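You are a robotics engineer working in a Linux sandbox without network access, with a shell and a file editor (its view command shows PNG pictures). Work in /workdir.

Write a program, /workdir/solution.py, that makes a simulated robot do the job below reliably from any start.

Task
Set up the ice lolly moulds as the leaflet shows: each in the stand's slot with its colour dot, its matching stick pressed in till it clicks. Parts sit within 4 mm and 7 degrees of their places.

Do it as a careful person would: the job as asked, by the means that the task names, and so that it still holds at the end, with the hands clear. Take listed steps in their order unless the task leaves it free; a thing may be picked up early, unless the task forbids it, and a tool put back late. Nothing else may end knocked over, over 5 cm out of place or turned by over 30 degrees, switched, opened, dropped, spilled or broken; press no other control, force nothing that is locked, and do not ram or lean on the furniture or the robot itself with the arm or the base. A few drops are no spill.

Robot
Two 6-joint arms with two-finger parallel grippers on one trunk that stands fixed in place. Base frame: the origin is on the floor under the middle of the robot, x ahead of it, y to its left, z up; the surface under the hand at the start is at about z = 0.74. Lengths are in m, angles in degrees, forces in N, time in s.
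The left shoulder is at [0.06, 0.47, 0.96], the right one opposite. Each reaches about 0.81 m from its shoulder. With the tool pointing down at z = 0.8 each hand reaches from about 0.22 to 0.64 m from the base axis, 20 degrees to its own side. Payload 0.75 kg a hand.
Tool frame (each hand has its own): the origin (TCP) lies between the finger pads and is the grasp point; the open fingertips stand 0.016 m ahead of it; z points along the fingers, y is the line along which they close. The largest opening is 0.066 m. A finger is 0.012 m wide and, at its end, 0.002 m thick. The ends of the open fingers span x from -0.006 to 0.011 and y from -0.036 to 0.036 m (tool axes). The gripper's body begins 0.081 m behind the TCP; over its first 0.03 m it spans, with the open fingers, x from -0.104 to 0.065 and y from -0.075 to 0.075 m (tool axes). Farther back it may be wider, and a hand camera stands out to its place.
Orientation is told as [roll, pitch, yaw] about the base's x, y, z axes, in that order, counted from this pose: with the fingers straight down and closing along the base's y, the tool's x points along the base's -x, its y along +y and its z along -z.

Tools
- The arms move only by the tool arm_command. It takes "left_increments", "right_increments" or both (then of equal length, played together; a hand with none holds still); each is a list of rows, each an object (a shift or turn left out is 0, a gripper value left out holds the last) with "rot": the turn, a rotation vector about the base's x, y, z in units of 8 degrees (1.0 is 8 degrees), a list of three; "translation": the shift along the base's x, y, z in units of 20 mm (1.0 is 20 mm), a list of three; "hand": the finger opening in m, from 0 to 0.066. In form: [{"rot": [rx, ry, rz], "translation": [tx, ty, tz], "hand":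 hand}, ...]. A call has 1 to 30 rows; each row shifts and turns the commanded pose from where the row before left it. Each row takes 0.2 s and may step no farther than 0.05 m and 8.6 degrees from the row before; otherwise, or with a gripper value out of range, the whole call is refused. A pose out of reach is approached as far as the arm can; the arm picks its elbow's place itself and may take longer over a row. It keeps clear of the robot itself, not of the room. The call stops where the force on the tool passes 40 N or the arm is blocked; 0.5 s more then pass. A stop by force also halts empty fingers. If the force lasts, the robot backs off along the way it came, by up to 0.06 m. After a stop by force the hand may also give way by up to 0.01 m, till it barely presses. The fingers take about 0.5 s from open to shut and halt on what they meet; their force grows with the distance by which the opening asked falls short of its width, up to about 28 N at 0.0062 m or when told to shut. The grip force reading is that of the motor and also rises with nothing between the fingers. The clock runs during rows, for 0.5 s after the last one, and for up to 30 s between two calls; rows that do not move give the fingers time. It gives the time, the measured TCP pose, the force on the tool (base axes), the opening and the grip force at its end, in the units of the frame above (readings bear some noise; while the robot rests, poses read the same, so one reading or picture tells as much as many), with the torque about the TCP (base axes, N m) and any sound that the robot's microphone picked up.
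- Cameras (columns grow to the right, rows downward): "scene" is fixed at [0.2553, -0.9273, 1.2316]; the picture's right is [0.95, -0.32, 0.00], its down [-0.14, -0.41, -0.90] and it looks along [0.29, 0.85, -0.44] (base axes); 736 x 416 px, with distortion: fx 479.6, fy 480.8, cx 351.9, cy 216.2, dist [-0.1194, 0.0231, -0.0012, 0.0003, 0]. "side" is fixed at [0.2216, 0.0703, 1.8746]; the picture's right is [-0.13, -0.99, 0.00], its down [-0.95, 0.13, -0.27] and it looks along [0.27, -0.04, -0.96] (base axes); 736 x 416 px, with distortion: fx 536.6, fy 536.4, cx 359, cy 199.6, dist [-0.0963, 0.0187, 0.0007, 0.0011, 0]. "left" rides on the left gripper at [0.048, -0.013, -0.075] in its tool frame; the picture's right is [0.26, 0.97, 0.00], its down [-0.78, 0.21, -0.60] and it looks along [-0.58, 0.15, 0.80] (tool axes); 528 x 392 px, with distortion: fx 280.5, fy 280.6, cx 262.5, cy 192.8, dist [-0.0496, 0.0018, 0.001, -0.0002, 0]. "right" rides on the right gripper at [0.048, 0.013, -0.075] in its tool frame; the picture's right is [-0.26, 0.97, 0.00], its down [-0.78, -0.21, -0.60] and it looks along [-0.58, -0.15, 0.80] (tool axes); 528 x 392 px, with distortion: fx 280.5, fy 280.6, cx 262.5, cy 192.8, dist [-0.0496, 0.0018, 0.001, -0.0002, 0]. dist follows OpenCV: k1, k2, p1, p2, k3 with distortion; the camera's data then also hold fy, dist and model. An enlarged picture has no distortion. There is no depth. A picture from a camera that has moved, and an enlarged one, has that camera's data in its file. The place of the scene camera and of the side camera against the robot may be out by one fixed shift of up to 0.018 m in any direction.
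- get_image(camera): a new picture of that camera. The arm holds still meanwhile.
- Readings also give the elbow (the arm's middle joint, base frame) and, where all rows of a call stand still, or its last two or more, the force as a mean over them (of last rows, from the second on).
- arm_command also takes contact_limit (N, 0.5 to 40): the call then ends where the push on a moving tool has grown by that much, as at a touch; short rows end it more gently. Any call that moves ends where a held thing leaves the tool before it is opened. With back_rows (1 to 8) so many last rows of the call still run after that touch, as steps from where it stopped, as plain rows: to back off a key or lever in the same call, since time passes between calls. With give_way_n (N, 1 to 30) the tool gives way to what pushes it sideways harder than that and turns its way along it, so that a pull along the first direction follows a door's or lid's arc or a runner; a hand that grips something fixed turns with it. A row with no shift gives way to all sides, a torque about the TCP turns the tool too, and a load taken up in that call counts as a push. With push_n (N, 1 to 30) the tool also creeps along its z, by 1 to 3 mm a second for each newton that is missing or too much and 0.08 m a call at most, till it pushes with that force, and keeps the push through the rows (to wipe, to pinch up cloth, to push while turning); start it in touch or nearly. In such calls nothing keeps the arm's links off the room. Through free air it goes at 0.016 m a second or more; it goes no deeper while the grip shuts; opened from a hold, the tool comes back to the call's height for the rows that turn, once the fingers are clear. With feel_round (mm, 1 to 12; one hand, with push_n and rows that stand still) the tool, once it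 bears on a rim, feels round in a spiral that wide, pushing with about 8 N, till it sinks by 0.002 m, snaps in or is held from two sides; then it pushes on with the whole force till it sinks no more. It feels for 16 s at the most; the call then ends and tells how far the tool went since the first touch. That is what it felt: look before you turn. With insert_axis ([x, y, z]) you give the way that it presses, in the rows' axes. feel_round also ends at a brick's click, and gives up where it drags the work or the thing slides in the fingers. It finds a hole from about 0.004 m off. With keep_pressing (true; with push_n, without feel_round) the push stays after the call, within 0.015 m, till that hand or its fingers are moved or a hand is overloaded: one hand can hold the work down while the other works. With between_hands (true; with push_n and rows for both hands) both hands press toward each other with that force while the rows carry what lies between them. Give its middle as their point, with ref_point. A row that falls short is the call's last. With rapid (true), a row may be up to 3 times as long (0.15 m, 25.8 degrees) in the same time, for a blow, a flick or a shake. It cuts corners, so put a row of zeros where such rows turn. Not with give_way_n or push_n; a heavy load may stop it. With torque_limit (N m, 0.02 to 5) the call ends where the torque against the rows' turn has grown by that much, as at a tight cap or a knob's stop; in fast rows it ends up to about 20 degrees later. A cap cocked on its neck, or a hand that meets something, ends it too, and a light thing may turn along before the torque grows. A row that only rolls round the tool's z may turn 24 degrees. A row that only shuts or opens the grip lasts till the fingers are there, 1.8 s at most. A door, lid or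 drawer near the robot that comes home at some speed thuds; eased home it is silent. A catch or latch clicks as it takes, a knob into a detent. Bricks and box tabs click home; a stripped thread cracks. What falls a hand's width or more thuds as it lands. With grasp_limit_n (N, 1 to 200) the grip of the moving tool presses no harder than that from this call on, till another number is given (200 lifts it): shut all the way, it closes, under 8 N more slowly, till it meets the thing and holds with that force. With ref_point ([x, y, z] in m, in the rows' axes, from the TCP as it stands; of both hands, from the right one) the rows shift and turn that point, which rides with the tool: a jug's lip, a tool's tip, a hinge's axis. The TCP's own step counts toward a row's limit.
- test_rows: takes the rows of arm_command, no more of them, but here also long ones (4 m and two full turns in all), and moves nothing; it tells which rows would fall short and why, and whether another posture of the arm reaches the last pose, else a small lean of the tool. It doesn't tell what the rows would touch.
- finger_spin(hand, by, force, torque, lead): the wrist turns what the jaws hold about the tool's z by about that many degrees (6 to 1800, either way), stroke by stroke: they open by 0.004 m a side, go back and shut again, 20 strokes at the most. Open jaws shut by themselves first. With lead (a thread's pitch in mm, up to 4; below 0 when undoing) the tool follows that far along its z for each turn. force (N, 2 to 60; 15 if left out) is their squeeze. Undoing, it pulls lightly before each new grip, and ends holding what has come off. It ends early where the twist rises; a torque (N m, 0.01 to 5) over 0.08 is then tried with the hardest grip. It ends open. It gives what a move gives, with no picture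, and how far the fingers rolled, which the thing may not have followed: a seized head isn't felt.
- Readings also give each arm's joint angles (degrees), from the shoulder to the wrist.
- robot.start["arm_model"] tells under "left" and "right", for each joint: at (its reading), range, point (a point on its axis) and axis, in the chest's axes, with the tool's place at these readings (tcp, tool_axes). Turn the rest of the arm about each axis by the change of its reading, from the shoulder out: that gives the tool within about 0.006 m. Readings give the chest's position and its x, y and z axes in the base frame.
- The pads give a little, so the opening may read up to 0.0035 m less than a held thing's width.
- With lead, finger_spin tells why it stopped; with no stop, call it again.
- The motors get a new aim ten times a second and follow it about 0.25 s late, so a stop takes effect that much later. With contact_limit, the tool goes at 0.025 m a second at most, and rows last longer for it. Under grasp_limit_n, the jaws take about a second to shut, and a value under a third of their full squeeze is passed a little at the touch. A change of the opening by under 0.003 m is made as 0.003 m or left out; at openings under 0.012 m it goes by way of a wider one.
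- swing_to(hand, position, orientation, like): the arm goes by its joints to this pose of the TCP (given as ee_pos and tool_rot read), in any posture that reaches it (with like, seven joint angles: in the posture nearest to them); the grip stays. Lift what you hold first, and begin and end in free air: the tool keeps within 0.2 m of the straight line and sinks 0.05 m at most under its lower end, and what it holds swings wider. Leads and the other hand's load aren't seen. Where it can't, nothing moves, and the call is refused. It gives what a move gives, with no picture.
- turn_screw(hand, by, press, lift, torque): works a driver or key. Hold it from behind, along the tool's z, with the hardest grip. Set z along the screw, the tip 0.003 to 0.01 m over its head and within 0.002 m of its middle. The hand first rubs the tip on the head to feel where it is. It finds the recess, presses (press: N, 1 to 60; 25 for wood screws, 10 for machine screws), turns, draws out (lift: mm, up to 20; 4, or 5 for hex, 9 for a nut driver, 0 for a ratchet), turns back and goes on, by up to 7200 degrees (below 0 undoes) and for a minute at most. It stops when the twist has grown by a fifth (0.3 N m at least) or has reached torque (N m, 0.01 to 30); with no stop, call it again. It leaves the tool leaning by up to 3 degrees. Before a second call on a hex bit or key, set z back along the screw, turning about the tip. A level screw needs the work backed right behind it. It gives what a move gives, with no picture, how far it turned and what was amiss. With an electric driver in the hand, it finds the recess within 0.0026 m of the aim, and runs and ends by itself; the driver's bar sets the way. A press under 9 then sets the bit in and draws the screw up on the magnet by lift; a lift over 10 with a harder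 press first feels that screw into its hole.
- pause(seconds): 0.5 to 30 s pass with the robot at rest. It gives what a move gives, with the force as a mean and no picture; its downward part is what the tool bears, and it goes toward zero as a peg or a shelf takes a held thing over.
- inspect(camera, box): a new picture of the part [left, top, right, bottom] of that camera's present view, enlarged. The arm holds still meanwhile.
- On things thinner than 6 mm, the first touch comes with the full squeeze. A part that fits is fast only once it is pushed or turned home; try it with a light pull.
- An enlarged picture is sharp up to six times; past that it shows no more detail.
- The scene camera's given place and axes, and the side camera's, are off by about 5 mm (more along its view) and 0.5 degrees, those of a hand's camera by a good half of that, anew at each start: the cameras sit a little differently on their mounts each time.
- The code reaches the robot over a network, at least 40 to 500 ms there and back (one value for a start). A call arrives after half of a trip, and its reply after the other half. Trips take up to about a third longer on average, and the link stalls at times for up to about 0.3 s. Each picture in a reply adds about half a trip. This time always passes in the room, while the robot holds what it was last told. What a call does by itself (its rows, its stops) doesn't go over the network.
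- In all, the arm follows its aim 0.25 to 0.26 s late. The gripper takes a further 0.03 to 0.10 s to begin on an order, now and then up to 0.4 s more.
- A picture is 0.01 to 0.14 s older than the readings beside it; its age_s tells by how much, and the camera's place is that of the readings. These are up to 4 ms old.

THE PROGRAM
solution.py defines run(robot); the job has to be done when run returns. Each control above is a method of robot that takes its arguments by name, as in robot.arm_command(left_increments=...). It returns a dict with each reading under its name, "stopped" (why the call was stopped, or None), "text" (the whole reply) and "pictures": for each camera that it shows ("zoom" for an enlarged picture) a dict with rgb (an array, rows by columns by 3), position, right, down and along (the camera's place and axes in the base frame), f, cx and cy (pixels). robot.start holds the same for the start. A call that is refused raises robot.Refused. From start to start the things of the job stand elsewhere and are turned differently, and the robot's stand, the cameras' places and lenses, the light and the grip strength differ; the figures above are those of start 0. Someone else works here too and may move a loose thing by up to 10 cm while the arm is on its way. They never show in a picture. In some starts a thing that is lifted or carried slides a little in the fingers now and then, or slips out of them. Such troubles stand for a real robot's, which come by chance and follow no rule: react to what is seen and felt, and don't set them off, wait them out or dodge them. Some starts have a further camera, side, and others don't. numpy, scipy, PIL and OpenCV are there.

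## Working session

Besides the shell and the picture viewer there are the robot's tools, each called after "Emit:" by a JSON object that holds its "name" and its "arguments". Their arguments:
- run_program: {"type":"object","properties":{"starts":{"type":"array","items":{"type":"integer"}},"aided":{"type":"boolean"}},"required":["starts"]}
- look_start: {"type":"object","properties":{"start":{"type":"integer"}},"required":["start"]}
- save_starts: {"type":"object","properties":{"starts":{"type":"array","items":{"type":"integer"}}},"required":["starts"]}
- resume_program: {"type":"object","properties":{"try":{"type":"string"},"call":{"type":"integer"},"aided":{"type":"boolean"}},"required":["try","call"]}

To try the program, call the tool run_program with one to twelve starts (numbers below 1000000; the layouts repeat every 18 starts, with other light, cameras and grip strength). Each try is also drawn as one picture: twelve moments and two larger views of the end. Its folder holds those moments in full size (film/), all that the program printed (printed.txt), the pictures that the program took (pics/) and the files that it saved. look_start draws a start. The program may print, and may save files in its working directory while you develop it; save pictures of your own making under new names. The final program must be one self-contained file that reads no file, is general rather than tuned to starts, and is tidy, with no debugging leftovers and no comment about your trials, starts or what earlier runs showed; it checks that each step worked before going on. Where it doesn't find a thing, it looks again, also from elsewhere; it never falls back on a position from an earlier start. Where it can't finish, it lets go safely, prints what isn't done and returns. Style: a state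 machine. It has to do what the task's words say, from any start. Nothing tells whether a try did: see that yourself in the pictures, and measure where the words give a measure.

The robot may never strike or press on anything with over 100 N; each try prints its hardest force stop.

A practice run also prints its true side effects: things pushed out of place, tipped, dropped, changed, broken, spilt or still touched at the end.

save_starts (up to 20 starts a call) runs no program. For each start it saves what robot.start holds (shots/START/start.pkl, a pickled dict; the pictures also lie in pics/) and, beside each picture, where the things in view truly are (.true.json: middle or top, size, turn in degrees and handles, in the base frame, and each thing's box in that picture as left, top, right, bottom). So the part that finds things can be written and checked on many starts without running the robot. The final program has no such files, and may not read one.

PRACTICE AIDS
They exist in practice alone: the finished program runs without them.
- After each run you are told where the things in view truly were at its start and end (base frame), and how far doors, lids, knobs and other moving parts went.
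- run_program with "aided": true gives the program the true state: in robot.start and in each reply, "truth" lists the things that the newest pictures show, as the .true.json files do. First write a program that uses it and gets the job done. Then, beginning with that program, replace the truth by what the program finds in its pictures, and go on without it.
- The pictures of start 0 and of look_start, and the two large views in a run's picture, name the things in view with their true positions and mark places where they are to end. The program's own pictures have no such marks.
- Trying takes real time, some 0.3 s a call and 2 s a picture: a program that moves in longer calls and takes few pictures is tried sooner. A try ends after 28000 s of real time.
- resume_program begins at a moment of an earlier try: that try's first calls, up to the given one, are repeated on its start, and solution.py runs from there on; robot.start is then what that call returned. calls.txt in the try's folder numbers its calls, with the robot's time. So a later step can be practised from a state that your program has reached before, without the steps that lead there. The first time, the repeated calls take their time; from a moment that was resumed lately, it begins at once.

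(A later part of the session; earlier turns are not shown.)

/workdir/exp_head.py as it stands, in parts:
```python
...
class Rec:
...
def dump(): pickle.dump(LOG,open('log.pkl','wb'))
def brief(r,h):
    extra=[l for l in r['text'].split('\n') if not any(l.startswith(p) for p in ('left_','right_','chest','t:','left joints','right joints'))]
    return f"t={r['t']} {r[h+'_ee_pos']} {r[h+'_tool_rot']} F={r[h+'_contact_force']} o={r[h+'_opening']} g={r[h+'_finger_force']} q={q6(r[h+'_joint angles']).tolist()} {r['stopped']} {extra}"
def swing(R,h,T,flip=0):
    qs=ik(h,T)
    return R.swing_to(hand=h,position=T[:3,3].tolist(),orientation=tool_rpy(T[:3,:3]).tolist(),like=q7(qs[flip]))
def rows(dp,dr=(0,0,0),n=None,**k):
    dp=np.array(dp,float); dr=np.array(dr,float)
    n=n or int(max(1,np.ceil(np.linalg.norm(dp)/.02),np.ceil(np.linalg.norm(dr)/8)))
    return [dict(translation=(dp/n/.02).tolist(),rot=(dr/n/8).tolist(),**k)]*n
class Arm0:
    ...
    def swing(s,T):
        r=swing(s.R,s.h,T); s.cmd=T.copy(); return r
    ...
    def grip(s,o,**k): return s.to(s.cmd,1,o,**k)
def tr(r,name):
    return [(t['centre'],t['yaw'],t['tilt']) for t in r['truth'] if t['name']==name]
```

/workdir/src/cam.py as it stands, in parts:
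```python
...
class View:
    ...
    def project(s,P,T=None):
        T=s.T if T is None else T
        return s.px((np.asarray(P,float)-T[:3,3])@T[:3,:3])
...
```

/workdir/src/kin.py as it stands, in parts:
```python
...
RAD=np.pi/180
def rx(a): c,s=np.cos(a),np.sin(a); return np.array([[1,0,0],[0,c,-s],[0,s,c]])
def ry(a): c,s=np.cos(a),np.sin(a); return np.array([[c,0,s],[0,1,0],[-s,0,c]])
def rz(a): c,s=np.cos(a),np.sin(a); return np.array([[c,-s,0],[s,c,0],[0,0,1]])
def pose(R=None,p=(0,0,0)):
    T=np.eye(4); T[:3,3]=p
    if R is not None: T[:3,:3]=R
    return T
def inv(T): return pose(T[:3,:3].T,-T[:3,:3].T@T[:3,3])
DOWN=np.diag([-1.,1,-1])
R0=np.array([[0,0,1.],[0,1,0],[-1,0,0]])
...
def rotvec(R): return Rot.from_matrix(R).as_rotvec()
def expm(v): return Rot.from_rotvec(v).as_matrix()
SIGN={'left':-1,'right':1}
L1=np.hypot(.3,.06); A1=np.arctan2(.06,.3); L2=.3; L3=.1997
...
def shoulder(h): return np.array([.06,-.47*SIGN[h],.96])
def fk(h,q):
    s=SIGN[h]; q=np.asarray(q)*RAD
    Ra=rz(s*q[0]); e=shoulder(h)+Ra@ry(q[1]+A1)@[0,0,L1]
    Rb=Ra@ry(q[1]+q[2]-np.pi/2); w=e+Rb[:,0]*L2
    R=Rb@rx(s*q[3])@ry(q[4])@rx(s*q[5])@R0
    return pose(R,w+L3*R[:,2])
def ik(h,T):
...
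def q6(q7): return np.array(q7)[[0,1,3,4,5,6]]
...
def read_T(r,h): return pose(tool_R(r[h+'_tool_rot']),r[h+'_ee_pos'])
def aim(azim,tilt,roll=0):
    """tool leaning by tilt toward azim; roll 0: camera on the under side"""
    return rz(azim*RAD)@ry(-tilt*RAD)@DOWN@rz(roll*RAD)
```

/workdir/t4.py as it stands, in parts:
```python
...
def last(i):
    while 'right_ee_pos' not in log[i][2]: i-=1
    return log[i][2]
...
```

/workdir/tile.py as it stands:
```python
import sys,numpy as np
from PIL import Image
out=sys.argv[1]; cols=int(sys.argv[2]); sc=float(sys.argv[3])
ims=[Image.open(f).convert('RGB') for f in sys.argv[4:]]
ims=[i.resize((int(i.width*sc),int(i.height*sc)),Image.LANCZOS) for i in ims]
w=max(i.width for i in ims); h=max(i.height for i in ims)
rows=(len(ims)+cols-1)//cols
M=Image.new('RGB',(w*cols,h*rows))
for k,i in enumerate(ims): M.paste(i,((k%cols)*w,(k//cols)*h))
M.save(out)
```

View /workdir/pics/a.png

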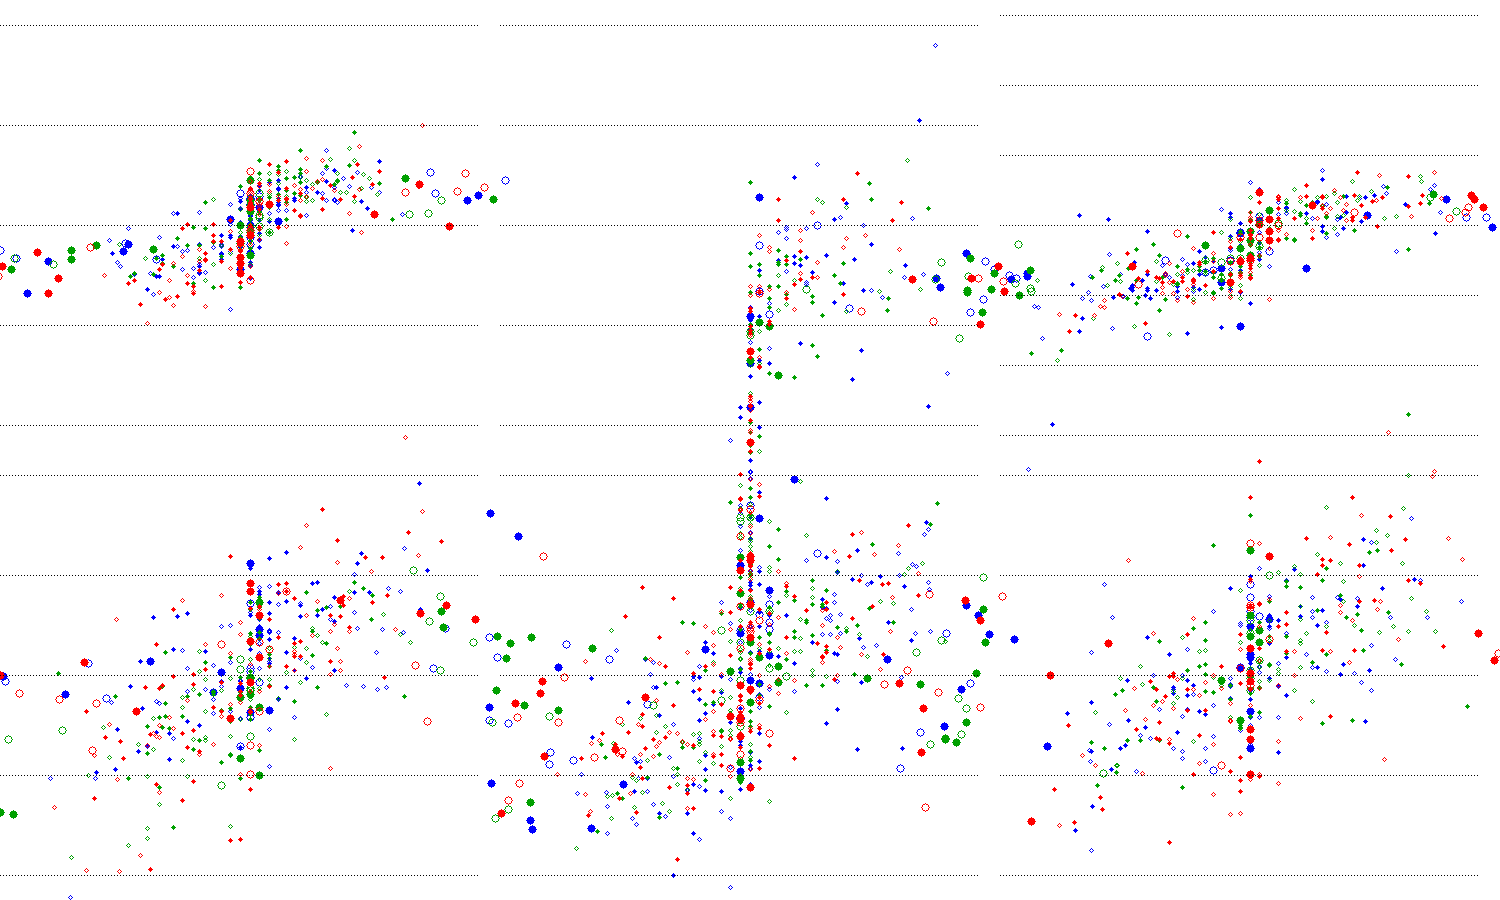

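```bash
cd /workdir; cat > t5.py <<'EOF'
import sys; sys.path.insert(0,'src')
from kin import *
import pickle, cv2
np.set_printoptions(suppress=True,precision=2,linewidth=200)
def frames(h,q):
    s=SIGN[h]; q=np.asarray(q)*RAD; o=shoulder(h)
    Ra=rz(s*q[0]); e=o+Ra@ry(q[1]+A1)@[0,0,L1]
    Rb=Ra@ry(q[1]+q[2]-np.pi/2); w=e+Rb[:,0]*L2; Rc=Rb@rx(s*q[3]); R=Rc@ry(q[4])@rx(s*q[5])@R0
    return [o,o,e,w,w,w],[s*Ra[:,2],Ra[:,1],Ra[:,1],s*Rb[:,0],Rc[:,1],s*R[:,2]],R
def load(h,q):
    P,A,R=frames(h,q); g=np.array([0,0,-9.81])
    ms=[(.8,1,.3*P[1]+.7*P[2]),(.6,2,.45*P[2]+.55*P[3]),(.9,5,P[3]+R@[-.008,0,.09])]
    return np.array([sum(np.cross(c-P[j],m*g)@A[j] for m,k,c in ms if k>=j) for j in range(6)])
X=[]
for s in (0,1,2):
    D=pickle.load(open(f'runs/006_start{s}/fric.pkl','rb'))
    for hh,k,q0,cmd,r in D:
        h=hh; q=q6(r[h+'_joint angles']); qr=min(ik(h,read_T(r,h)),key=lambda a:np.linalg.norm(a-q)); qc=min(ik(h,cmd),key=lambda a:np.linalg.norm(a-q))
        X.append((s*2+(h=='right'),k,qc-qr,q-q0,load(h,q),qr-q))
I=np.array([x[0] for x in X]);K=np.array([x[1] for x in X]);E,M,G,DQ=[np.array([x[i] for x in X]) for i in (2,3,4,5)]
print('ik-vs-read',DQ.mean(0),DQ.std(0)); print('G',G.mean(0),G.std(0))
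for j in range(6):
  for kind in ('swing','row'):
    m=(abs(M[:,j])>.45)&(K==kind); d=np.sign(M[m,j])
    A=np.c_[np.ones(m.sum()),G[m,j],d,d*abs(G[m,j]),M[m,j]*(kind=='row')]
    c=np.linalg.lstsq(A,E[m,j],rcond=None)[0]; r=E[m,j]-A@c
    print(j,kind,m.sum(),np.array2string(c,precision=3),'sd %.2f'%r.std(),'by arm+',np.array([r[(I[m]==i)&(d>0)].mean() for i in range(6)]),'-',np.array([r[(I[m]==i)&(d<0)].mean() for i in range(6)]))
EOF
python3 t5.py 2>/dev/null
```

```text
ik-vs-read [-0.   -0.09  0.11  0.01 -0.03  0.03] [0.04 0.04 0.07 0.07 0.07 0.07]
G [ 0.    7.05  3.57 -0.01  0.18 -0.  ] [0.   1.27 0.19 0.18 0.14 0.02]
0 swing 41 [-0.005  0.     0.161  0.     0.   ] sd 0.07 by arm+ [-0.02  0.04  0.04 -0.09 -0.02  0.04] - [ 0.    0.05  0.   -0.02 -0.04 -0.01]
0 row 170 [ 0.001 -0.     0.183  0.     0.008] sd 0.11 by arm+ [-0.02 -0.01  0.04  0.03 -0.06  0.  ] - [ 0.04  0.05  0.05  0.03 -0.05 -0.1 ]
1 swing 42 [-0.225 -0.163  0.507  0.097  0.   ] sd 0.10 by arm+ [ 0.05  0.03  0.06 -0.02 -0.07 -0.06] - [-0.05  0.03  0.   -0.12 -0.02  0.12]
1 row 127 [-0.183 -0.16   0.513  0.094  0.05 ] sd 0.24 by arm+ [ 0.03  0.05 -0.08 -0.07  0.02  0.06] - [-0.03  0.07  0.06 -0.08  0.01  0.01]
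2 swing 42 [-0.406  0.021  0.027  0.126  0.   ] sd 0.19 by arm+ [-0.05 -0.1   0.05  0.1   0.08 -0.07] - [-0.02  0.02 -0.14  0.    0.06  0.12]
2 row 238 [ 0.496 -0.253  0.14   0.08   0.05 ] sd 0.32 by arm+ [-0.07 -0.07 -0.11  0.09  0.03  0.06] - [ 0.03  0.    0.08 -0.04 -0.06 -0.05]
3 swing 41 [ 0.022 -0.788  0.102  0.596  0.   ] sd 0.17 by arm+ [ 0.16 -0.16 -0.03  0.05  0.15 -0.19] - [-0.1   0.01 -0.    0.13  0.03 -0.  ]
3 row 231 [-0.015 -0.436  0.146  0.072  0.051] sd 0.25 by arm+ [ 0.02 -0.08  0.   -0.08  0.07  0.03] - [ 0.06  0.1   0.02 -0.07  0.   -0.04]
4 swing 42 [-0.    -0.423  0.232  0.031  0.   ] sd 0.21 by arm+ [ 0.07 -0.12  0.01 -0.01 -0.09  0.06] - [-0.06  0.06  0.12 -0.12 -0.08 -0.01]
4 row 241 [-0.025  0.012  0.209  0.21   0.045] sd 0.24 by arm+ [-0.02  0.02  0.04 -0.03 -0.01 -0.02] - [ 0.05 -0.01  0.01 -0.07  0.04 -0.  ]
5 swing 42 [ 0.044 -3.423  0.237  4.518  0.   ] sd 0.22 by arm+ [-0.09  0.07  0.2   0.01 -0.2   0.06] - [ 0.11 -0.05  0.04 -0.14 -0.06  0.12]
5 row 245 [ 0.037 -0.349  0.172  0.817  0.028] sd 0.28 by arm+ [ 0.   -0.11 -0.08  0.04  0.11  0.  ] - [ 0.01 -0.05  0.07  0.01 -0.06  0.03]
```

```bash
cd /workdir; cat >> t5.py <<'EOF'
print()
for i in range(0,45): print(K[i][:3],'M',M[i],'E',E[i])
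EOF
python3 t5.py 2>/dev/null | tail -45 | sed 's/  */ /g'
```

```text
swi M [ -2.8 -11.4 31.9 -10.1 -46.1 -113. ] E [-0.08 -2.12 -0.16 -0.2 -0.05 -0.17]
row M [ 0.4 -0.1 -0.5 0.5 2.3 -0.2] E [ 0.19 -1.99 -0.6 0.06 -0.11 0.03]
row M [-0.6 0. -0.1 2. 0.1 -4. ] E [-0.22 -1.55 -0.69 0.26 -0.27 -0.35]
row M [ 0. -0.1 1.7 -1. -2.4 2.5] E [-0.2 -2.18 0.14 0.2 -0.44 -0.18]
row M [-1.5 -0.7 -0.7 1.3 2.2 -2.9] E [-0.23 -2.31 -0.68 0.32 0.24 -0.08]
row M [ 0.1 -0.3 -0.4 0.2 1.3 0.3] E [ 0.11 -2.22 -0.67 -0.04 0.18 -0.02]
row M [ 1.9 -1.6 0.6 0. -1.5 -5.8] E [ 0.01 -2.25 0.01 0.46 -0.18 -0.59]
row M [ 0.5 -0.1 0.4 -2.3 0. 2.4] E [ 0.17 -2.15 0.16 -0.52 0.03 0.72]
row M [ 0.3 -0.5 1. -0.6 -0.2 0.2] E [ 0.13 -1.97 -0.25 -0.34 0.05 0.33]
row M [ 3.3 0. 0. -5.4 0.5 6.7] E [ 0.29 -1.73 -0.3 -0.46 0.12 0.45]
pau M [ 0.3 -0.1 -0.1 -0.4 0.1 0.2] E [ 0.09 -1.65 -0.28 -0.15 0.05 0.3 ]
swi M [-21.4 18.9 -29.2 30.7 18.8 -14.3] E [-0.3 -0.13 -0.85 0.74 0.32 -0.33]
row M [-0.6 1.6 -1.9 2.3 0.8 -2.8] E [-0.22 -0.19 -0.8 0.52 0.24 -0.16]
row M [ 0.1 2.4 -2.6 2.7 -0.7 1. ] E [ 0.14 -0.26 -0.88 0.35 -0.02 0.37]
row M [-0.1 0.1 -0.2 0.4 -0.1 -0.2] E [-0.08 -0.57 -0.05 0.48 -0.23 -0.02]
row M [ 0.3 0. 2.5 0.4 -1.9 0. ] E [ 0.21 -1.67 0.34 0.25 -0.55 0.14]
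row M [-2.5 -2.5 5.6 7.4 -2. -8.2] E [-0.28 -2.72 0.13 0.92 0.11 -0.74]
row M [-0.2 -0.7 0.9 0.2 0. -0.3] E [-0.06 -2.67 0.2 0.31 -0.36 -0.01]
row M [ 0.9 -0.5 1. -0.5 -2.8 -3. ] E [ 0.18 -2.42 -0.12 0.06 -0.18 -0.37]
row M [-1.4 -6. 10.2 7.6 -5.8 -9.6] E [-0.13 -2.12 -0.24 0.3 -0.29 -0.17]
row M [-1.9 -0.4 0. 2.1 2.1 -3.3] E [-0.3 -2.11 -1.15 0.47 0.56 -0.31]
pau M [-0.1 -0.1 -0.3 0. 0.2 0. ] E [-0.19 -1.9 -0.95 0.47 0.49 -0.31]
swi M [ 19.4 10.4 -21.2 -34.9 3.9 73.1] E [ 0.09 -0.14 -0.89 -0.02 0.16 0.34]
row M [ 0.4 0. 1. 0. -1.1 0.9] E [ 0.12 -1.69 0.54 0.29 -1.01 -0.04]
row M [ 0.1 -1.5 3. -0.1 -3.1 1.5] E [-0.08 -2.84 0.24 -0.09 -0.51 0.4 ]
row M [ 0.2 -0.1 0.4 -0.8 -0.5 1.6] E [ 0.07 -2.69 0.08 0.22 -0.31 0.12]
row M [ 0.3 -0.5 1.5 0.1 -0.3 0. ] E [ 0.1 -2.71 -0.07 0.41 0.07 -0.13]
row M [ 0.1 -0.1 0.1 0. 0.1 0. ] E [ 0.01 -2.54 -0.44 0.11 0.22 -0.07]
row M [-0.1 0. -2.1 -2.7 4. 2.7] E [ 0.06 -2.11 -1.01 -0.1 0.42 0.01]
row M [-0.1 0. -0.2 0.6 -0.1 -1. ] E [-0.16 -2.53 -0.32 0.24 -0.11 -0.27]
row M [ 0.2 0. -0.2 -0.8 0.1 0. ] E [ 0.19 -1.31 -1. -0.26 0.26 0.02]
row M [-0.3 -0.1 -0.6 0.5 0.4 -1.1] E [-0.14 -0.86 -0.97 0.01 0.32 -0.06]
pau M [-0.2 0. -0.3 0.2 0.2 -0.1] E [-0.05 -0.88 -0.72 -0.06 0.17 -0.04]
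swi M [-42.3 11.3 -21.4 -1.8 29.8 -80. ] E [-0.1 -0.28 -0.78 0.09 0.21 -0.15]
row M [ 0.3 0.1 -0.1 -1.2 -0.6 0.9] E [ 0.24 -0.41 -0.07 -0.36 -0.24 0.21]
row M [ 2.6 2.3 -7.6 -1.1 5.3 0.4] E [ 0.06 -0.55 -0.04 0.04 -0.3 -0.08]
row M [ 0. 1.3 -2.5 0.2 1.4 -0.8] E [ 0.1 -0.27 -0.66 0.01 0.07 0.01]
row M [-0.6 2. -3.8 0.1 3.4 -0.5] E [-0.15 -0.05 -1.12 0.09 0.47 -0.28]
row M [-1. 1.1 -2.6 0.4 1.9 0. ] E [-0.05 -0.02 -1.21 0.08 0.55 0.16]
row M [-0.1 0.6 -1.9 0.6 1.4 0.2] E [-0.21 -0.57 -0.22 0.33 -0.18 -0.03]
row M [ -0.2 7.4 -13. -3.7 8.8 -0.8] E [-0.05 0.57 -2.82 -0.52 1.38 -0.17]
row M [ 0.7 1.9 -4.2 -2.1 2.1 0.2] E [ 0.16 -0.65 -0.15 -0.26 -0.25 0.15]
pau M [ 0.1 0.5 0.7 -0.1 -0.5 0. ] E [ 0.13 -1.26 -0.56 -0.14 -0.02 0.2 ]
swi M [ -3.1 -19.4 52.3 53.2 -44.4 117.8] E [-0.17 -2.9 0.22 0.68 -0.47 0.2 ]
row M [ 2.3 1.3 -7.5 -3.5 1.4 3.5] E [ 0.17 0.15 -1.57 -0.28 0.59 0.4 ]
```

```bash
cd /workdir; cat >> src/kin.py <<'EOF'
def frames(h,q):
    s=SIGN[h]; q=np.asarray(q)*RAD; o=shoulder(h)
    Ra=rz(s*q[0]); e=o+Ra@ry(q[1]+A1)@[0,0,L1]
    Rb=Ra@ry(q[1]+q[2]-np.pi/2); w=e+Rb[:,0]*L2; Rc=Rb@rx(s*q[3]); R=Rc@ry(q[4])@rx(s*q[5])@R0
    return [o,o,e,w,w,w],[s*Ra[:,2],Ra[:,1],Ra[:,1],s*Rb[:,0],Rc[:,1],s*R[:,2]],R
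def load(h,q):
    P,A,R=frames(h,q); g=np.array([0,0,-9.81])
    ms=[(.8,1,.3*P[1]+.7*P[2]),(.6,2,.45*P[2]+.55*P[3]),(.9,5,P[3]+R@[-.008,0,.09])]
    return np.array([sum(np.cross(c-P[j],m*g)@A[j] for m,k,c in ms if k>=j) for j in range(6)])
def band(h,q):
    G=load(h,q)
    return np.array([0,-.2,-.3,0,0,0])-G*[0,.162,0,.5,.4,0], np.array([.17,.5,.5,.18,.24,.22])+abs(G)*[0,.096,0,.3,0,0]
def near(h,T,q): 
    s=ik(h,T); return min(s,key=lambda a:np.abs(a-q).max()) if s else None
EOF
cat > exp4.py <<'EOF'
def go(A,T,still=2,step=.01):
    h=A.h; q=near(h,A.T(),q6(A.R.last[h+'_joint angles'])); M=A.T(); qc=near(h,A.cmd,q)
    n=int(max(1,np.ceil(np.linalg.norm(T[:3,3]-M[:3,3])/step))); rv=rotvec(T[:3,:3]@M[:3,:3].T); rr=[]
    for i in range(1,n+1):
        qi=near(h,pose(expm(rv*i/n)@M[:3,:3],M[:3,3]+(T[:3,3]-M[:3,3])*i/n),q)
        c,w=band(h,qi); d=np.clip((qi-q)*n/.12,-1,1); qc=qi+c+w*d; q=qi
        C=fk(h,qc); rr+=rows(C[:3,3]-A.cmd[:3,3],rotvec(C[:3,:3]@A.cmd[:3,:3].T)/RAD,1); A.cmd=C
    return A.R.arm_command(**{h+'_increments':rr+[{}]*still})
def run(robot):
    np.set_printoptions(suppress=True,precision=1,linewidth=200)
    R=Rec(robot); rng=np.random.default_rng(1)
    swing(R,'left',pose(aim(0,0),[.25,.5,1.0]))
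    h='right'; A=Arm0(R,h); T0=pose(aim(90,35,170),[.49,-.05,.93]); A.swing(T0)
    def err(T): M=A.T(); return np.r_[1e3*(M[:3,3]-T[:3,3]),rotvec(M[:3,:3]@T[:3,:3].T)/RAD]
    for k in range(3):
        for dz in (.03,0):
            T=pose(T0[:3,:3],T0[:3,3]+[0,0,dz]); go(A,T); print('rep',dz,err(T),R.last['t'])
    for k in range(16):
        sc=[.001,.003,.01,.02][k%4]
        T=pose(expm(rng.normal(size=3)*sc*3)@T0[:3,:3],T0[:3,3]+rng.normal(size=3)*sc); go(A,T); e1=err(T); go(A,T); e2=err(T); go(A,T); e3=err(T)
        print(sc,e1,e2[:3],e3[:3])
    go(A,T0); go(A,T0)
    for k in range(1,6):
        T=pose(T0[:3,:3],T0[:3,3]-[0,0,.004*k]); go(A,T); print('down',err(T),R.last['right_contact_force'])
EOF
cat src/kin.py exp_head.py exp4.py > solution.py
```

```text
(no output)
```

Emit:
{"name": "run_program", "arguments": {"starts": [16]}}

```text
start 16: the program ran to its end; ended at 84 s after 63 calls; force stops 0; side effects: none; picture: runs/007_start16/film.png
truly, at the start (base frame, m): lolly stand middle [0.483, -0.042, 0.762], turned -90.0 degrees; red lolly mould middle [0.549, 0.184, 0.785], turned -55.0 degrees; orange lolly mould middle [0.413, 0.175, 0.777], turned 156.0 degrees; yellow lolly mould middle [0.303, 0.157, 0.777], turned 111.0 degrees; green lolly mould middle [0.378, 0.378, 0.777], turned -99.0 degrees; blue lolly mould middle [0.492, 0.255, 0.785], turned 97.0 degrees; purple lolly mould middle [0.716, 0.344, 0.777], turned -150.0 degrees; red lolly stick middle [0.68, -0.459, 0.76], turned 12.0 degrees; orange lolly stick middle [0.377, -0.157, 0.76], turned 167.0 degrees; yellow lolly stick middle [0.677, -0.352, 0.76], turned -36.0 degrees; green lolly stick middle [0.491, -0.5, 0.76], turned 160.0 degrees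; blue lolly stick middle [0.398, -0.427, 0.76], turned -152.0 degrees; purple lolly stick middle [0.415, -0.313, 0.759], turned 14.0 degrees; grey drainer middle [0.545, -0.35, 0.771], turned -90.0 degrees
truly, at the end (base frame, m): lolly stand middle [0.483, -0.042, 0.762], turned -90.0 degrees; red lolly mould middle [0.549, 0.184, 0.785], turned -55.0 degrees; orange lolly mould middle [0.413, 0.175, 0.777], turned 156.0 degrees; yellow lolly mould middle [0.303, 0.157, 0.777], turned 111.0 degrees; green lolly mould middle [0.378, 0.378, 0.777], turned -99.0 degrees; blue lolly mould middle [0.492, 0.255, 0.785], turned 97.0 degrees; purple lolly mould middle [0.716, 0.344, 0.777], turned -150.0 degrees; red lolly stick middle [0.68, -0.459, 0.76], turned 12.0 degrees; orange lolly stick middle [0.377, -0.157, 0.76], turned 167.0 degrees; yellow lolly stick middle [0.677, -0.352, 0.76], turned -36.0 degrees; green lolly stick middle [0.491, -0.5, 0.76], turned 160.0 degrees; blue lolly stick middle [0.398, -0.427, 0.76], turned -152.0 degrees; purple lolly stick middle [0.415, -0.313, 0.759], turned 14.0 degrees; white cake box right front ear middle [0.261, 0.6, 0.741], turned to -0.0 degrees (shut 90.0, open 0.0); white cake box right side middle [0.368, 0.599, 0.741], turned to -0.0 degrees (shut 90.0, open 0.0); lolly leaflet middle [0.8, -0.045, 0.873], turned -87.0 degrees
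truly, parts that move: white cake box right front ear turns from 90 (shut) to 0 (open) degrees: -0 at the start, -0 to -0 on the way, -0 at the end; white cake box right side turns from 90 (shut) to 0 (open) degrees: -0 at the start, -0 to -0 on the way, -0 at the end; white cake box front wall turns from 90 (shut) to 0 (open) degrees: -0 at the start, -0 to -0 on the way, -0 at the end; white cake box wall top turns from 90 (shut) to 0 (open) degrees: -0 at the start, -0 to -0 on the way, -0 at the end
rep 0.03 [ 1.  -0.2  1.3 -0.3 -0.2 -0.1] 5.5
rep 0 [-0.2 -1.1 -1.9 -0.3  0.1 -0. ] 7.3
rep 0.03 [-0.6 -0.2  0.8 -0.1  0.   0.1] 9.1
rep 0 [-1.5 -0.6 -1.4 -0.2  0.3  0.2] 10.8
rep 0.03 [-0.3 -0.9  3.1 -0.4 -0.1  0.2] 12.6
rep 0 [-0.6 -0.4 -4.6 -0.2  0.5  0. ] 14.4
0.001 [ 1.  -1.1  5.3  0.2 -0.6 -0. ] [ 0.3 -0.9  1.9] [ 0.4 -0.7 -1.1]
0.003 [ 0.  -0.7 -1.7  0.   0.   0. ] [ 0.3 -0.9 -0.2] [ 0.  -0.4  0.4]
0.01 [ 1.6 -1.1 -2.1 -0.1  0.2  0.1] [ 1.4 -0.6 -0.5] [ 1.2 -0.5 -0.4]
0.02 [ 1.2 -1.  -2.9 -0.2  0.3 -0.1] [ 0.8  1.  -0.8] [ 0.3  0.5 -0.5]
0.001 [ 0.1 -0.9  0.2  0.2 -0.1 -0.1] [ 1.  -0.8 -3. ] [-1.2 -0.5 -1.9]
0.003 [ 1.3 -0.5 -0.2 -0.  -0.   0.1] [0.1 0.3 1.9] [0.2 0.1 0.8]
0.01 [-0.3 -0.9  0.4  0.  -0.1  0.1] [-0.4 -0.1 -3.3] [ 0.   0.2 -1.1]
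0.02 [ 0.2  1.5 -1.4  0.   0.2 -0. ] [0.3 0.5 1. ] [0.6 0.3 1.8]
0.001 [ 0.9  0.6 -1.5 -0.  -0.  -0. ] [-0.2  0.2  0.3] [ 0.3 -1.  -0.1]
0.003 [ 0.8 -0.7  0.8 -0.1 -0.1 -0. ] [0.7 0.3 0.9] [ 1.1 -1.3 -0.2]
0.01 [-0.3 -1.1  0.9 -0.1 -0.   0.3] [ 1.1 -0.2  0.9] [ 0.4 -0.5 -0.3]
0.02 [ 0.5 -0.8 -2.3 -0.3 -0.2  0. ] [-0.7  0.   1.5] [ 0.2 -0.6  0.7]
0.001 [ 0.7  0.8  0.3  0.1  0.1 -0.1] [0.7 0.3 0.4] [ 0.5 -0.3  0.8]
0.003 [-0.1  0.2  1.6 -0.   0.2 -0.1] [-0.1  0.2  0.6] [ 0.2 -0.6 -0. ]
0.01 [ 0.3 -0.8 -1.2 -0.3  0.2 -0.2] [ 0.1 -0.4  1.4] [-1.1 -0.3 -1. ]
0.02 [-0.  -1.1 -2.7 -0.2  0.2 -0.2] [ 0.1 -0.7 -1.3] [0.8 0.1 0.9]
down [ 0.2 -1.2 -3.9 -0.4  0.4  0.1] [-5.4, -3.7, 0.1]
down [-0.3  0.1  1.9  0.2  0.2  0.1] [11.3, 8.2, -0.4]
down [-1.3 -1.8 -2.   0.   0.   0.2] [2.4, 0.3, 3.4]
down [ 0.4 -1.  -1.3 -0.1 -0.1 -0.2] [-5.0, -3.9, 0.5]
down [ 0.9 -0.3  0.2  0.2 -0.4 -0.3] [-0.6, -1.0, 1.4]
```

```bash
cd /workdir; sed -n '1,9p' exp4.py >> exp_head.py; cat > exp5.py <<'EOF'
import sys; sys.path.insert(0,'/workdir/src')
from cam import *
def zoom(R,cam,v,c,s=.06):
    uv=v.project(c); a=s*v.f/np.linalg.norm(v.T[:3,3]-c)
    return R.inspect(camera=cam,box=[int(uv[0]-a*1.6),int(uv[1]-a),int(uv[0]+a*1.6),int(uv[1]+a)])
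def run(robot):
    R=Rec(robot); sc=View(robot.start['pictures']['scene']); h='right'; A=Arm0(R,h)
    swing(R,'left',pose(aim(0,0),[.25,.5,1.0]))
    def rd(T): return pose(rz(2.4*RAD)@T[:3,:3],T[:3,3]+[.003,-.001,0])
    def up(T,d): return pose(T[:3,:3],T[:3,3]+[0,0,d])
    def look(c):
        r=zoom(R,'scene',sc,c); t=tr(r,'red lolly stick'); print('   ',t); return t[0]
    O=pose(rz(-54*RAD)@ry(109*RAD),[.398,-.21,.76])
    G=pose(aim(-54,12),O[:3,3]+O[:3,2]*-.022+[0,0,.009])
    A.swing(rd(up(G,.08))); A.grip(.03); go(A,rd(G)); R.get_image(camera='right'); look(O[:3,3])
    r=A.grip(0,grasp_limit_n=20); print(brief(r,h)); R.get_image(camera='right'); look(O[:3,3])
    go(A,rd(up(G,.06))); R.get_image(camera='right'); look(O[:3,3]+[0,0,.05])
    g=inv(O)@G
    O2=pose(rz(-90*RAD)@ry(73*RAD),[.33,-.3,.7585]); G2=O2@g; A.swing(rd(up(G2,.05)))
    c=look(O2[:3,3]+[0,0,.04])
    go(A,rd(up(G2,.012))); c=look(O2[:3,3]); 
    go(A,rd(up(G2,.012-(c[0][2]-.757)))); c=look(O2[:3,3]); print(brief(R.last,h))
    r=A.grip(.02); c=look(O2[:3,3]);  go(A,rd(up(G2,.08))); R.pause(seconds=3); c=look(O2[:3,3]); R.get_image(camera='right')
    dump()
EOF
cat src/kin.py exp_head.py exp5.py > solution.py
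```

```text
(no output)
```

Emit:
{"name": "run_program", "arguments": {"starts": [0], "aided": true}}

```text
start 0: the program crashed; ended at 0 s after 0 calls; force stops 0; side effects: none; picture: runs/008_start0/film.png
truly, at the start (base frame, m): lolly stand middle [0.493, -0.052, 0.762], turned -91.0 degrees; red lolly mould middle [0.463, 0.357, 0.785], turned -90.0 degrees; orange lolly mould middle [0.474, 0.241, 0.785], turned -135.0 degrees; yellow lolly mould middle [0.549, 0.421, 0.777], turned -172.0 degrees; green lolly mould middle [0.701, 0.262, 0.754], turned 180.0 degrees; blue lolly mould middle [0.29, 0.108, 0.777], turned 174.0 degrees; purple lolly mould middle [0.565, 0.305, 0.785], turned 1.0 degrees; red lolly stick middle [0.398, -0.21, 0.76], turned -54.0 degrees; orange lolly stick middle [0.679, -0.333, 0.759], turned 162.0 degrees; yellow lolly stick middle [0.44, -0.354, 0.768], turned 1.0 degrees; green lolly stick middle [0.681, -0.425, 0.759], turned -148.0 degrees; blue lolly stick middle [0.398, -0.445, 0.759], turned 22.0 degrees; purple lolly stick middle [0.58, -0.202, 0.76], turned 37.0 degrees; square white board middle [0.545, 0.25, 0.744], turned -90.0 degrees; grey drainer middle [0.539, -0.353, 0.771], turned -91.0 degrees
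truly, at the end (base frame, m): lolly stand middle [0.493, -0.052, 0.762], turned -91.0 degrees; red lolly mould middle [0.463, 0.357, 0.785], turned -90.0 degrees; orange lolly mould middle [0.474, 0.241, 0.785], turned -135.0 degrees; yellow lolly mould middle [0.549, 0.421, 0.777], turned -172.0 degrees; green lolly mould middle [0.701, 0.262, 0.754], turned 180.0 degrees; blue lolly mould middle [0.29, 0.108, 0.777], turned 174.0 degrees; purple lolly mould middle [0.565, 0.305, 0.785], turned 1.0 degrees; red lolly stick middle [0.398, -0.21, 0.76], turned -54.0 degrees; orange lolly stick middle [0.679, -0.333, 0.759], turned 162.0 degrees; yellow lolly stick middle [0.44, -0.354, 0.768], turned 1.0 degrees; green lolly stick middle [0.681, -0.425, 0.759], turned -148.0 degrees; blue lolly stick middle [0.398, -0.445, 0.759], turned 22.0 degrees; purple lolly stick middle [0.58, -0.202, 0.76], turned 37.0 degrees; square white board middle [0.545, 0.25, 0.744], turned -90.0 degrees; grey drainer middle [0.539, -0.353, 0.771], turned -91.0 degrees
Traceback (most recent call last):
  File "solution.py", line 110
    import sys; sys.path.insert(0,'/workdir/src')
    ^^^^^^
IndentationError: expected an indented block after function definition on line 109
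```

```bash
cd /workdir; sed -i '$ d' exp_head.py; cat src/kin.py exp_head.py exp5.py > solution.py; python3 -m py_compile solution.py && echo ok
```

```text
ok
```

Emit:
{"name": "run_program", "arguments": {"starts": [0], "aided": true}}

```text
start 0: the program ran to its end; ended at 28 s after 24 calls; force stops 0; side effects: none; picture: runs/009_start0/film.png
truly, at the start (base frame, m): lolly stand middle [0.493, -0.052, 0.762], turned -91.0 degrees; red lolly mould middle [0.463, 0.357, 0.785], turned -90.0 degrees; orange lolly mould middle [0.474, 0.241, 0.785], turned -135.0 degrees; yellow lolly mould middle [0.549, 0.421, 0.777], turned -172.0 degrees; green lolly mould middle [0.701, 0.262, 0.754], turned 180.0 degrees; blue lolly mould middle [0.29, 0.108, 0.777], turned 174.0 degrees; purple lolly mould middle [0.565, 0.305, 0.785], turned 1.0 degrees; red lolly stick middle [0.398, -0.21, 0.76], turned -54.0 degrees; orange lolly stick middle [0.679, -0.333, 0.759], turned 162.0 degrees; yellow lolly stick middle [0.44, -0.354, 0.768], turned 1.0 degrees; green lolly stick middle [0.681, -0.425, 0.759], turned -148.0 degrees; blue lolly stick middle [0.398, -0.445, 0.759], turned 22.0 degrees; purple lolly stick middle [0.58, -0.202, 0.76], turned 37.0 degrees; square white board middle [0.545, 0.25, 0.744], turned -90.0 degrees; grey drainer middle [0.539, -0.353, 0.771], turned -91.0 degrees
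truly, at the end (base frame, m): lolly stand middle [0.493, -0.052, 0.762], turned -91.0 degrees; red lolly mould middle [0.463, 0.357, 0.785], turned -90.0 degrees; orange lolly mould middle [0.474, 0.241, 0.785], turned -135.0 degrees; yellow lolly mould middle [0.549, 0.421, 0.777], turned -172.0 degrees; green lolly mould middle [0.701, 0.262, 0.754], turned 180.0 degrees; blue lolly mould middle [0.29, 0.108, 0.777], turned 174.0 degrees; purple lolly mould middle [0.565, 0.305, 0.785], turned 1.0 degrees; red lolly stick middle [0.332, -0.312, 0.76], turned -91.0 degrees; orange lolly stick middle [0.679, -0.333, 0.759], turned 162.0 degrees; yellow lolly stick middle [0.44, -0.354, 0.768], turned 1.0 degrees; green lolly stick middle [0.681, -0.425, 0.759], turned -148.0 degrees; blue lolly stick middle [0.398, -0.445, 0.759], turned 22.0 degrees; purple lolly stick middle [0.58, -0.202, 0.76], turned 37.0 degrees; grey drainer middle [0.539, -0.353, 0.771], turned -91.0 degrees; white cake box right front ear middle [0.261, 0.599, 0.741], turned to -0.0 degrees (shut 90.0, open 0.0); white cake box right side middle [0.368, 0.599, 0.741], turned to -0.0 degrees (shut 90.0, open 0.0)
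truly, parts that move: white cake box right front ear turns from 90 (shut) to 0 (open) degrees: -0 at the start, -0 to -0 on the way, -0 at the end; white cake box right side turns from 90 (shut) to 0 (open) degrees: -0 at the start, -0 to -0 on the way, -0 at the end; white cake box front wall turns from 90 (shut) to 0 (open) degrees: -0 at the start, -0 to -0 on the way, -0 at the end
    [([0.398, -0.21, 0.76], -54.0, 109)]
t=10.2 [0.3881, -0.1959, 0.7739] [-0.1, -12.1, -51.7] F=[0.4, 1.9, 5.6] o=0.0101 g=16.3 q=[45.4, 33.5, 100.5, -15.9, 48.8, 107.9] None []
    [([0.399, -0.209, 0.76], -55.0, 108)]
    [([0.4, -0.206, 0.824], -56.0, 108)]
    [([0.331, -0.298, 0.805], 98.0, 73)]
    [([0.336, -0.295, 0.77], 100.0, 73)]
    [([0.334, -0.296, 0.759], 99.0, 73)]
t=19.6 [0.3337, -0.2738, 0.7603] [-0.1, -47.9, -87.5] F=[-4.9, -6.6, 7.7] o=0.0101 g=16.2 q=[52.2, 44.5, 97.9, -29.2, 79.2, 156.3] None []
    [([0.332, -0.312, 0.76], -91.0, 109)]
    [([0.332, -0.312, 0.76], -91.0, 109)]
```

```bash
cd /workdir; P=runs/009_start0/pics; ls $P | grep png | tr '\n' ' '; python3 tile.py pics/a.png 4 0.5 $(ls $P/*.png | grep -v 000_)
```

```text
000_left.png 000_right.png 000_scene.png 000_side.png 006_right.png 007_zoom.png 009_right.png 010_zoom.png 013_right.png 014_zoom.png 016_zoom.png 018_zoom.png 021_zoom.png 023_zoom.png 027_zoom.png 028_right.png 
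```

View /workdir/pics/a.png

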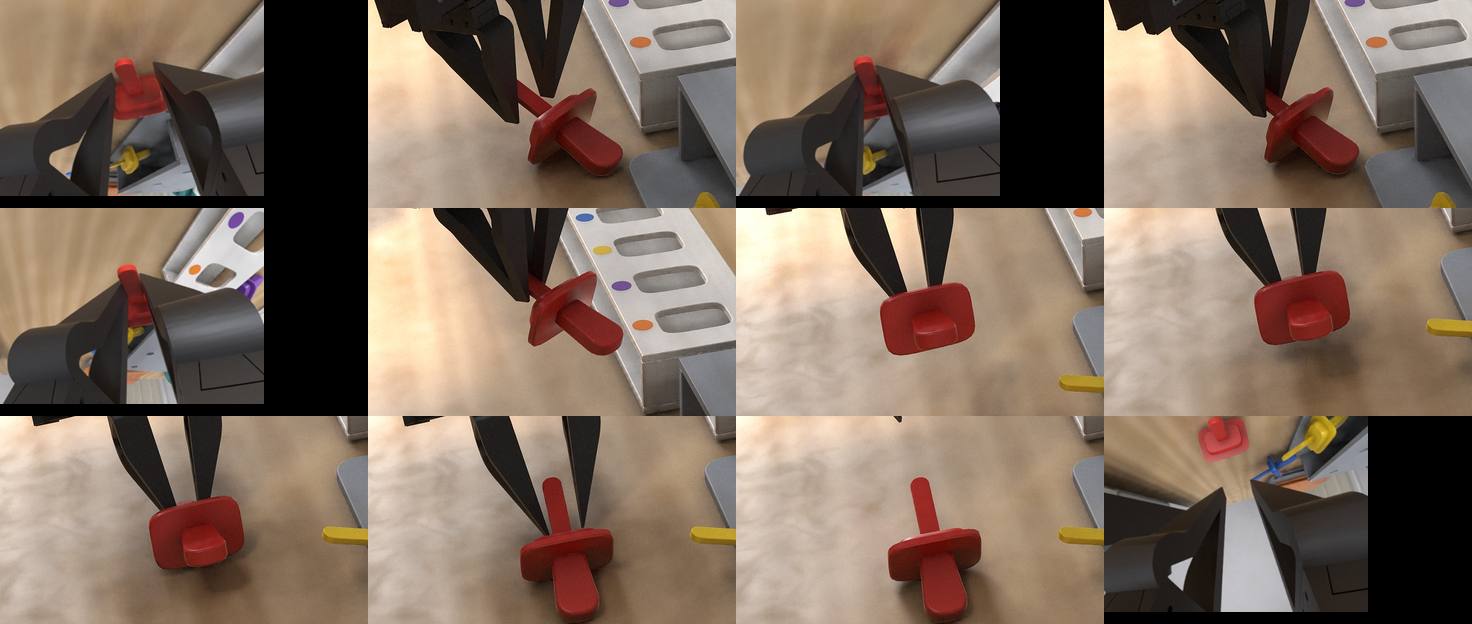

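```bash
cd /workdir
python3 - <<'EOF'
import json,glob
seen=set()
for f in glob.glob('/workdir/shots/*/pics/*.true.json'):
    for t in json.load(open(f))['things']:
        if t['name'] not in seen and 'lolly mould' not in t['name'] and 'stick' not in t['name'] and 'cake box' not in t['name']: seen.add(t['name']); print({k:v for k,v in t.items() if k!='box'})
EOF
cat > exp6.py <<'EOF'
def run(robot):
    R=Rec(robot); rng=np.random.default_rng(int(robot.start['left_ee_pos'][0]*1e4))
    st=[t for t in robot.start['truth'] if t['name']=='lolly stand'][0]; S=pose(rz(st['yaw']*RAD),st['centre'])
    park=lambda h: swing(R,h,pose(aim(0,0),[.25,shoulder(h)[1],1.05]))
    park('right')
    try:
        for h in ('left','right'):
            s=-SIGN[h]
            for x,y,z,tilt in ((.30,.27,1.10,-8),(.42,.27,1.10,2),(.52,.30,1.08,14)):
                T=pose(rz(-s*0*RAD)@ry(-tilt*RAD)@DOWN@rz(-s*15*RAD),[x,s*y+.03,z])
                swing(R,h,T); R.get_image(camera=h)
            for k in range(9):
                for tries in range(20000):
                    az=-s*rng.uniform(-10,80); tilt=rng.uniform(5,60); roll=rng.choice([0,0,160,-160,90,-90])+rng.uniform(-15,15)
                    Rm=aim(az,tilt,roll); tgt=S[:3,3]+S[:3,0]*rng.uniform(-.1,.1)+[0,0,.02]
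                    d=Rm@np.array([-.25,0,1.]); cam=tgt-d*rng.uniform(.17,.3); T=pose(Rm,cam-Rm@[.048,0,-.075]); q=ik(h,T)
                    low=min((T@np.r_[p,1])[2] for p in ([.067,0,-.075],[-.11,0,-.1],[0,.075,-.073],[0,-.075,-.073],[0,0,.02]))
                    if q and abs(q[0][4])>18 and q[0][2]>35 and abs(q[0][5])<165 and abs(q[0][3])<130 and low>.885 and abs((Rm[:,1]@S[:3,0]))>.5: break
                try:
                    swing(R,h,T); R.get_image(camera=h)
                except robot.Refused as e: print('refused',e)
            park(h)
    finally: dump()
EOF
cat src/kin.py exp_head.py exp6.py > solution.py; python3 -m py_compile solution.py
```

```text
{'name': 'lolly stand', 'centre': [0.495, 0.05, 0.762], 'size': [0.328, 0.084, 0.044], 'yaw': -90.0, 'tilt': 0, 'foot_top_z': [0.74, 0.784]}
{'name': 'square white board', 'centre': [0.545, 0.35, 0.744], 'size': [0.22, 0.22, 0.008], 'yaw': -90.0, 'tilt': 0, 'foot_top_z': [0.74, 0.748]}
{'name': 'grey drainer', 'centre': [0.546, -0.363, 0.771], 'size': [0.22, 0.22, 0.062], 'yaw': -91.0, 'tilt': 0, 'foot_top_z': [0.74, 0.802]}
{'name': 'folded orange t-shirt', 'centre': [0.505, -0.474, 0.771], 'size': [0.189, 0.229, 0.021], 'yaw': -89.0, 'tilt': 0, 'foot_top_z': [0.761, 0.782]}
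{'name': 'folded grey t-shirt', 'centre': [0.515, -0.47, 0.75], 'size': [0.189, 0.229, 0.021], 'yaw': -91.0, 'tilt': 0, 'foot_top_z': [0.738, 0.762]}
{'name': 'lolly leaflet', 'centre': [0.779, 0.079, 0.873], 'size': [0.42, 0.193, 0.265], 'yaw': -87.0, 'tilt': 0, 'foot_top_z': [0.74, 1.005]}
```

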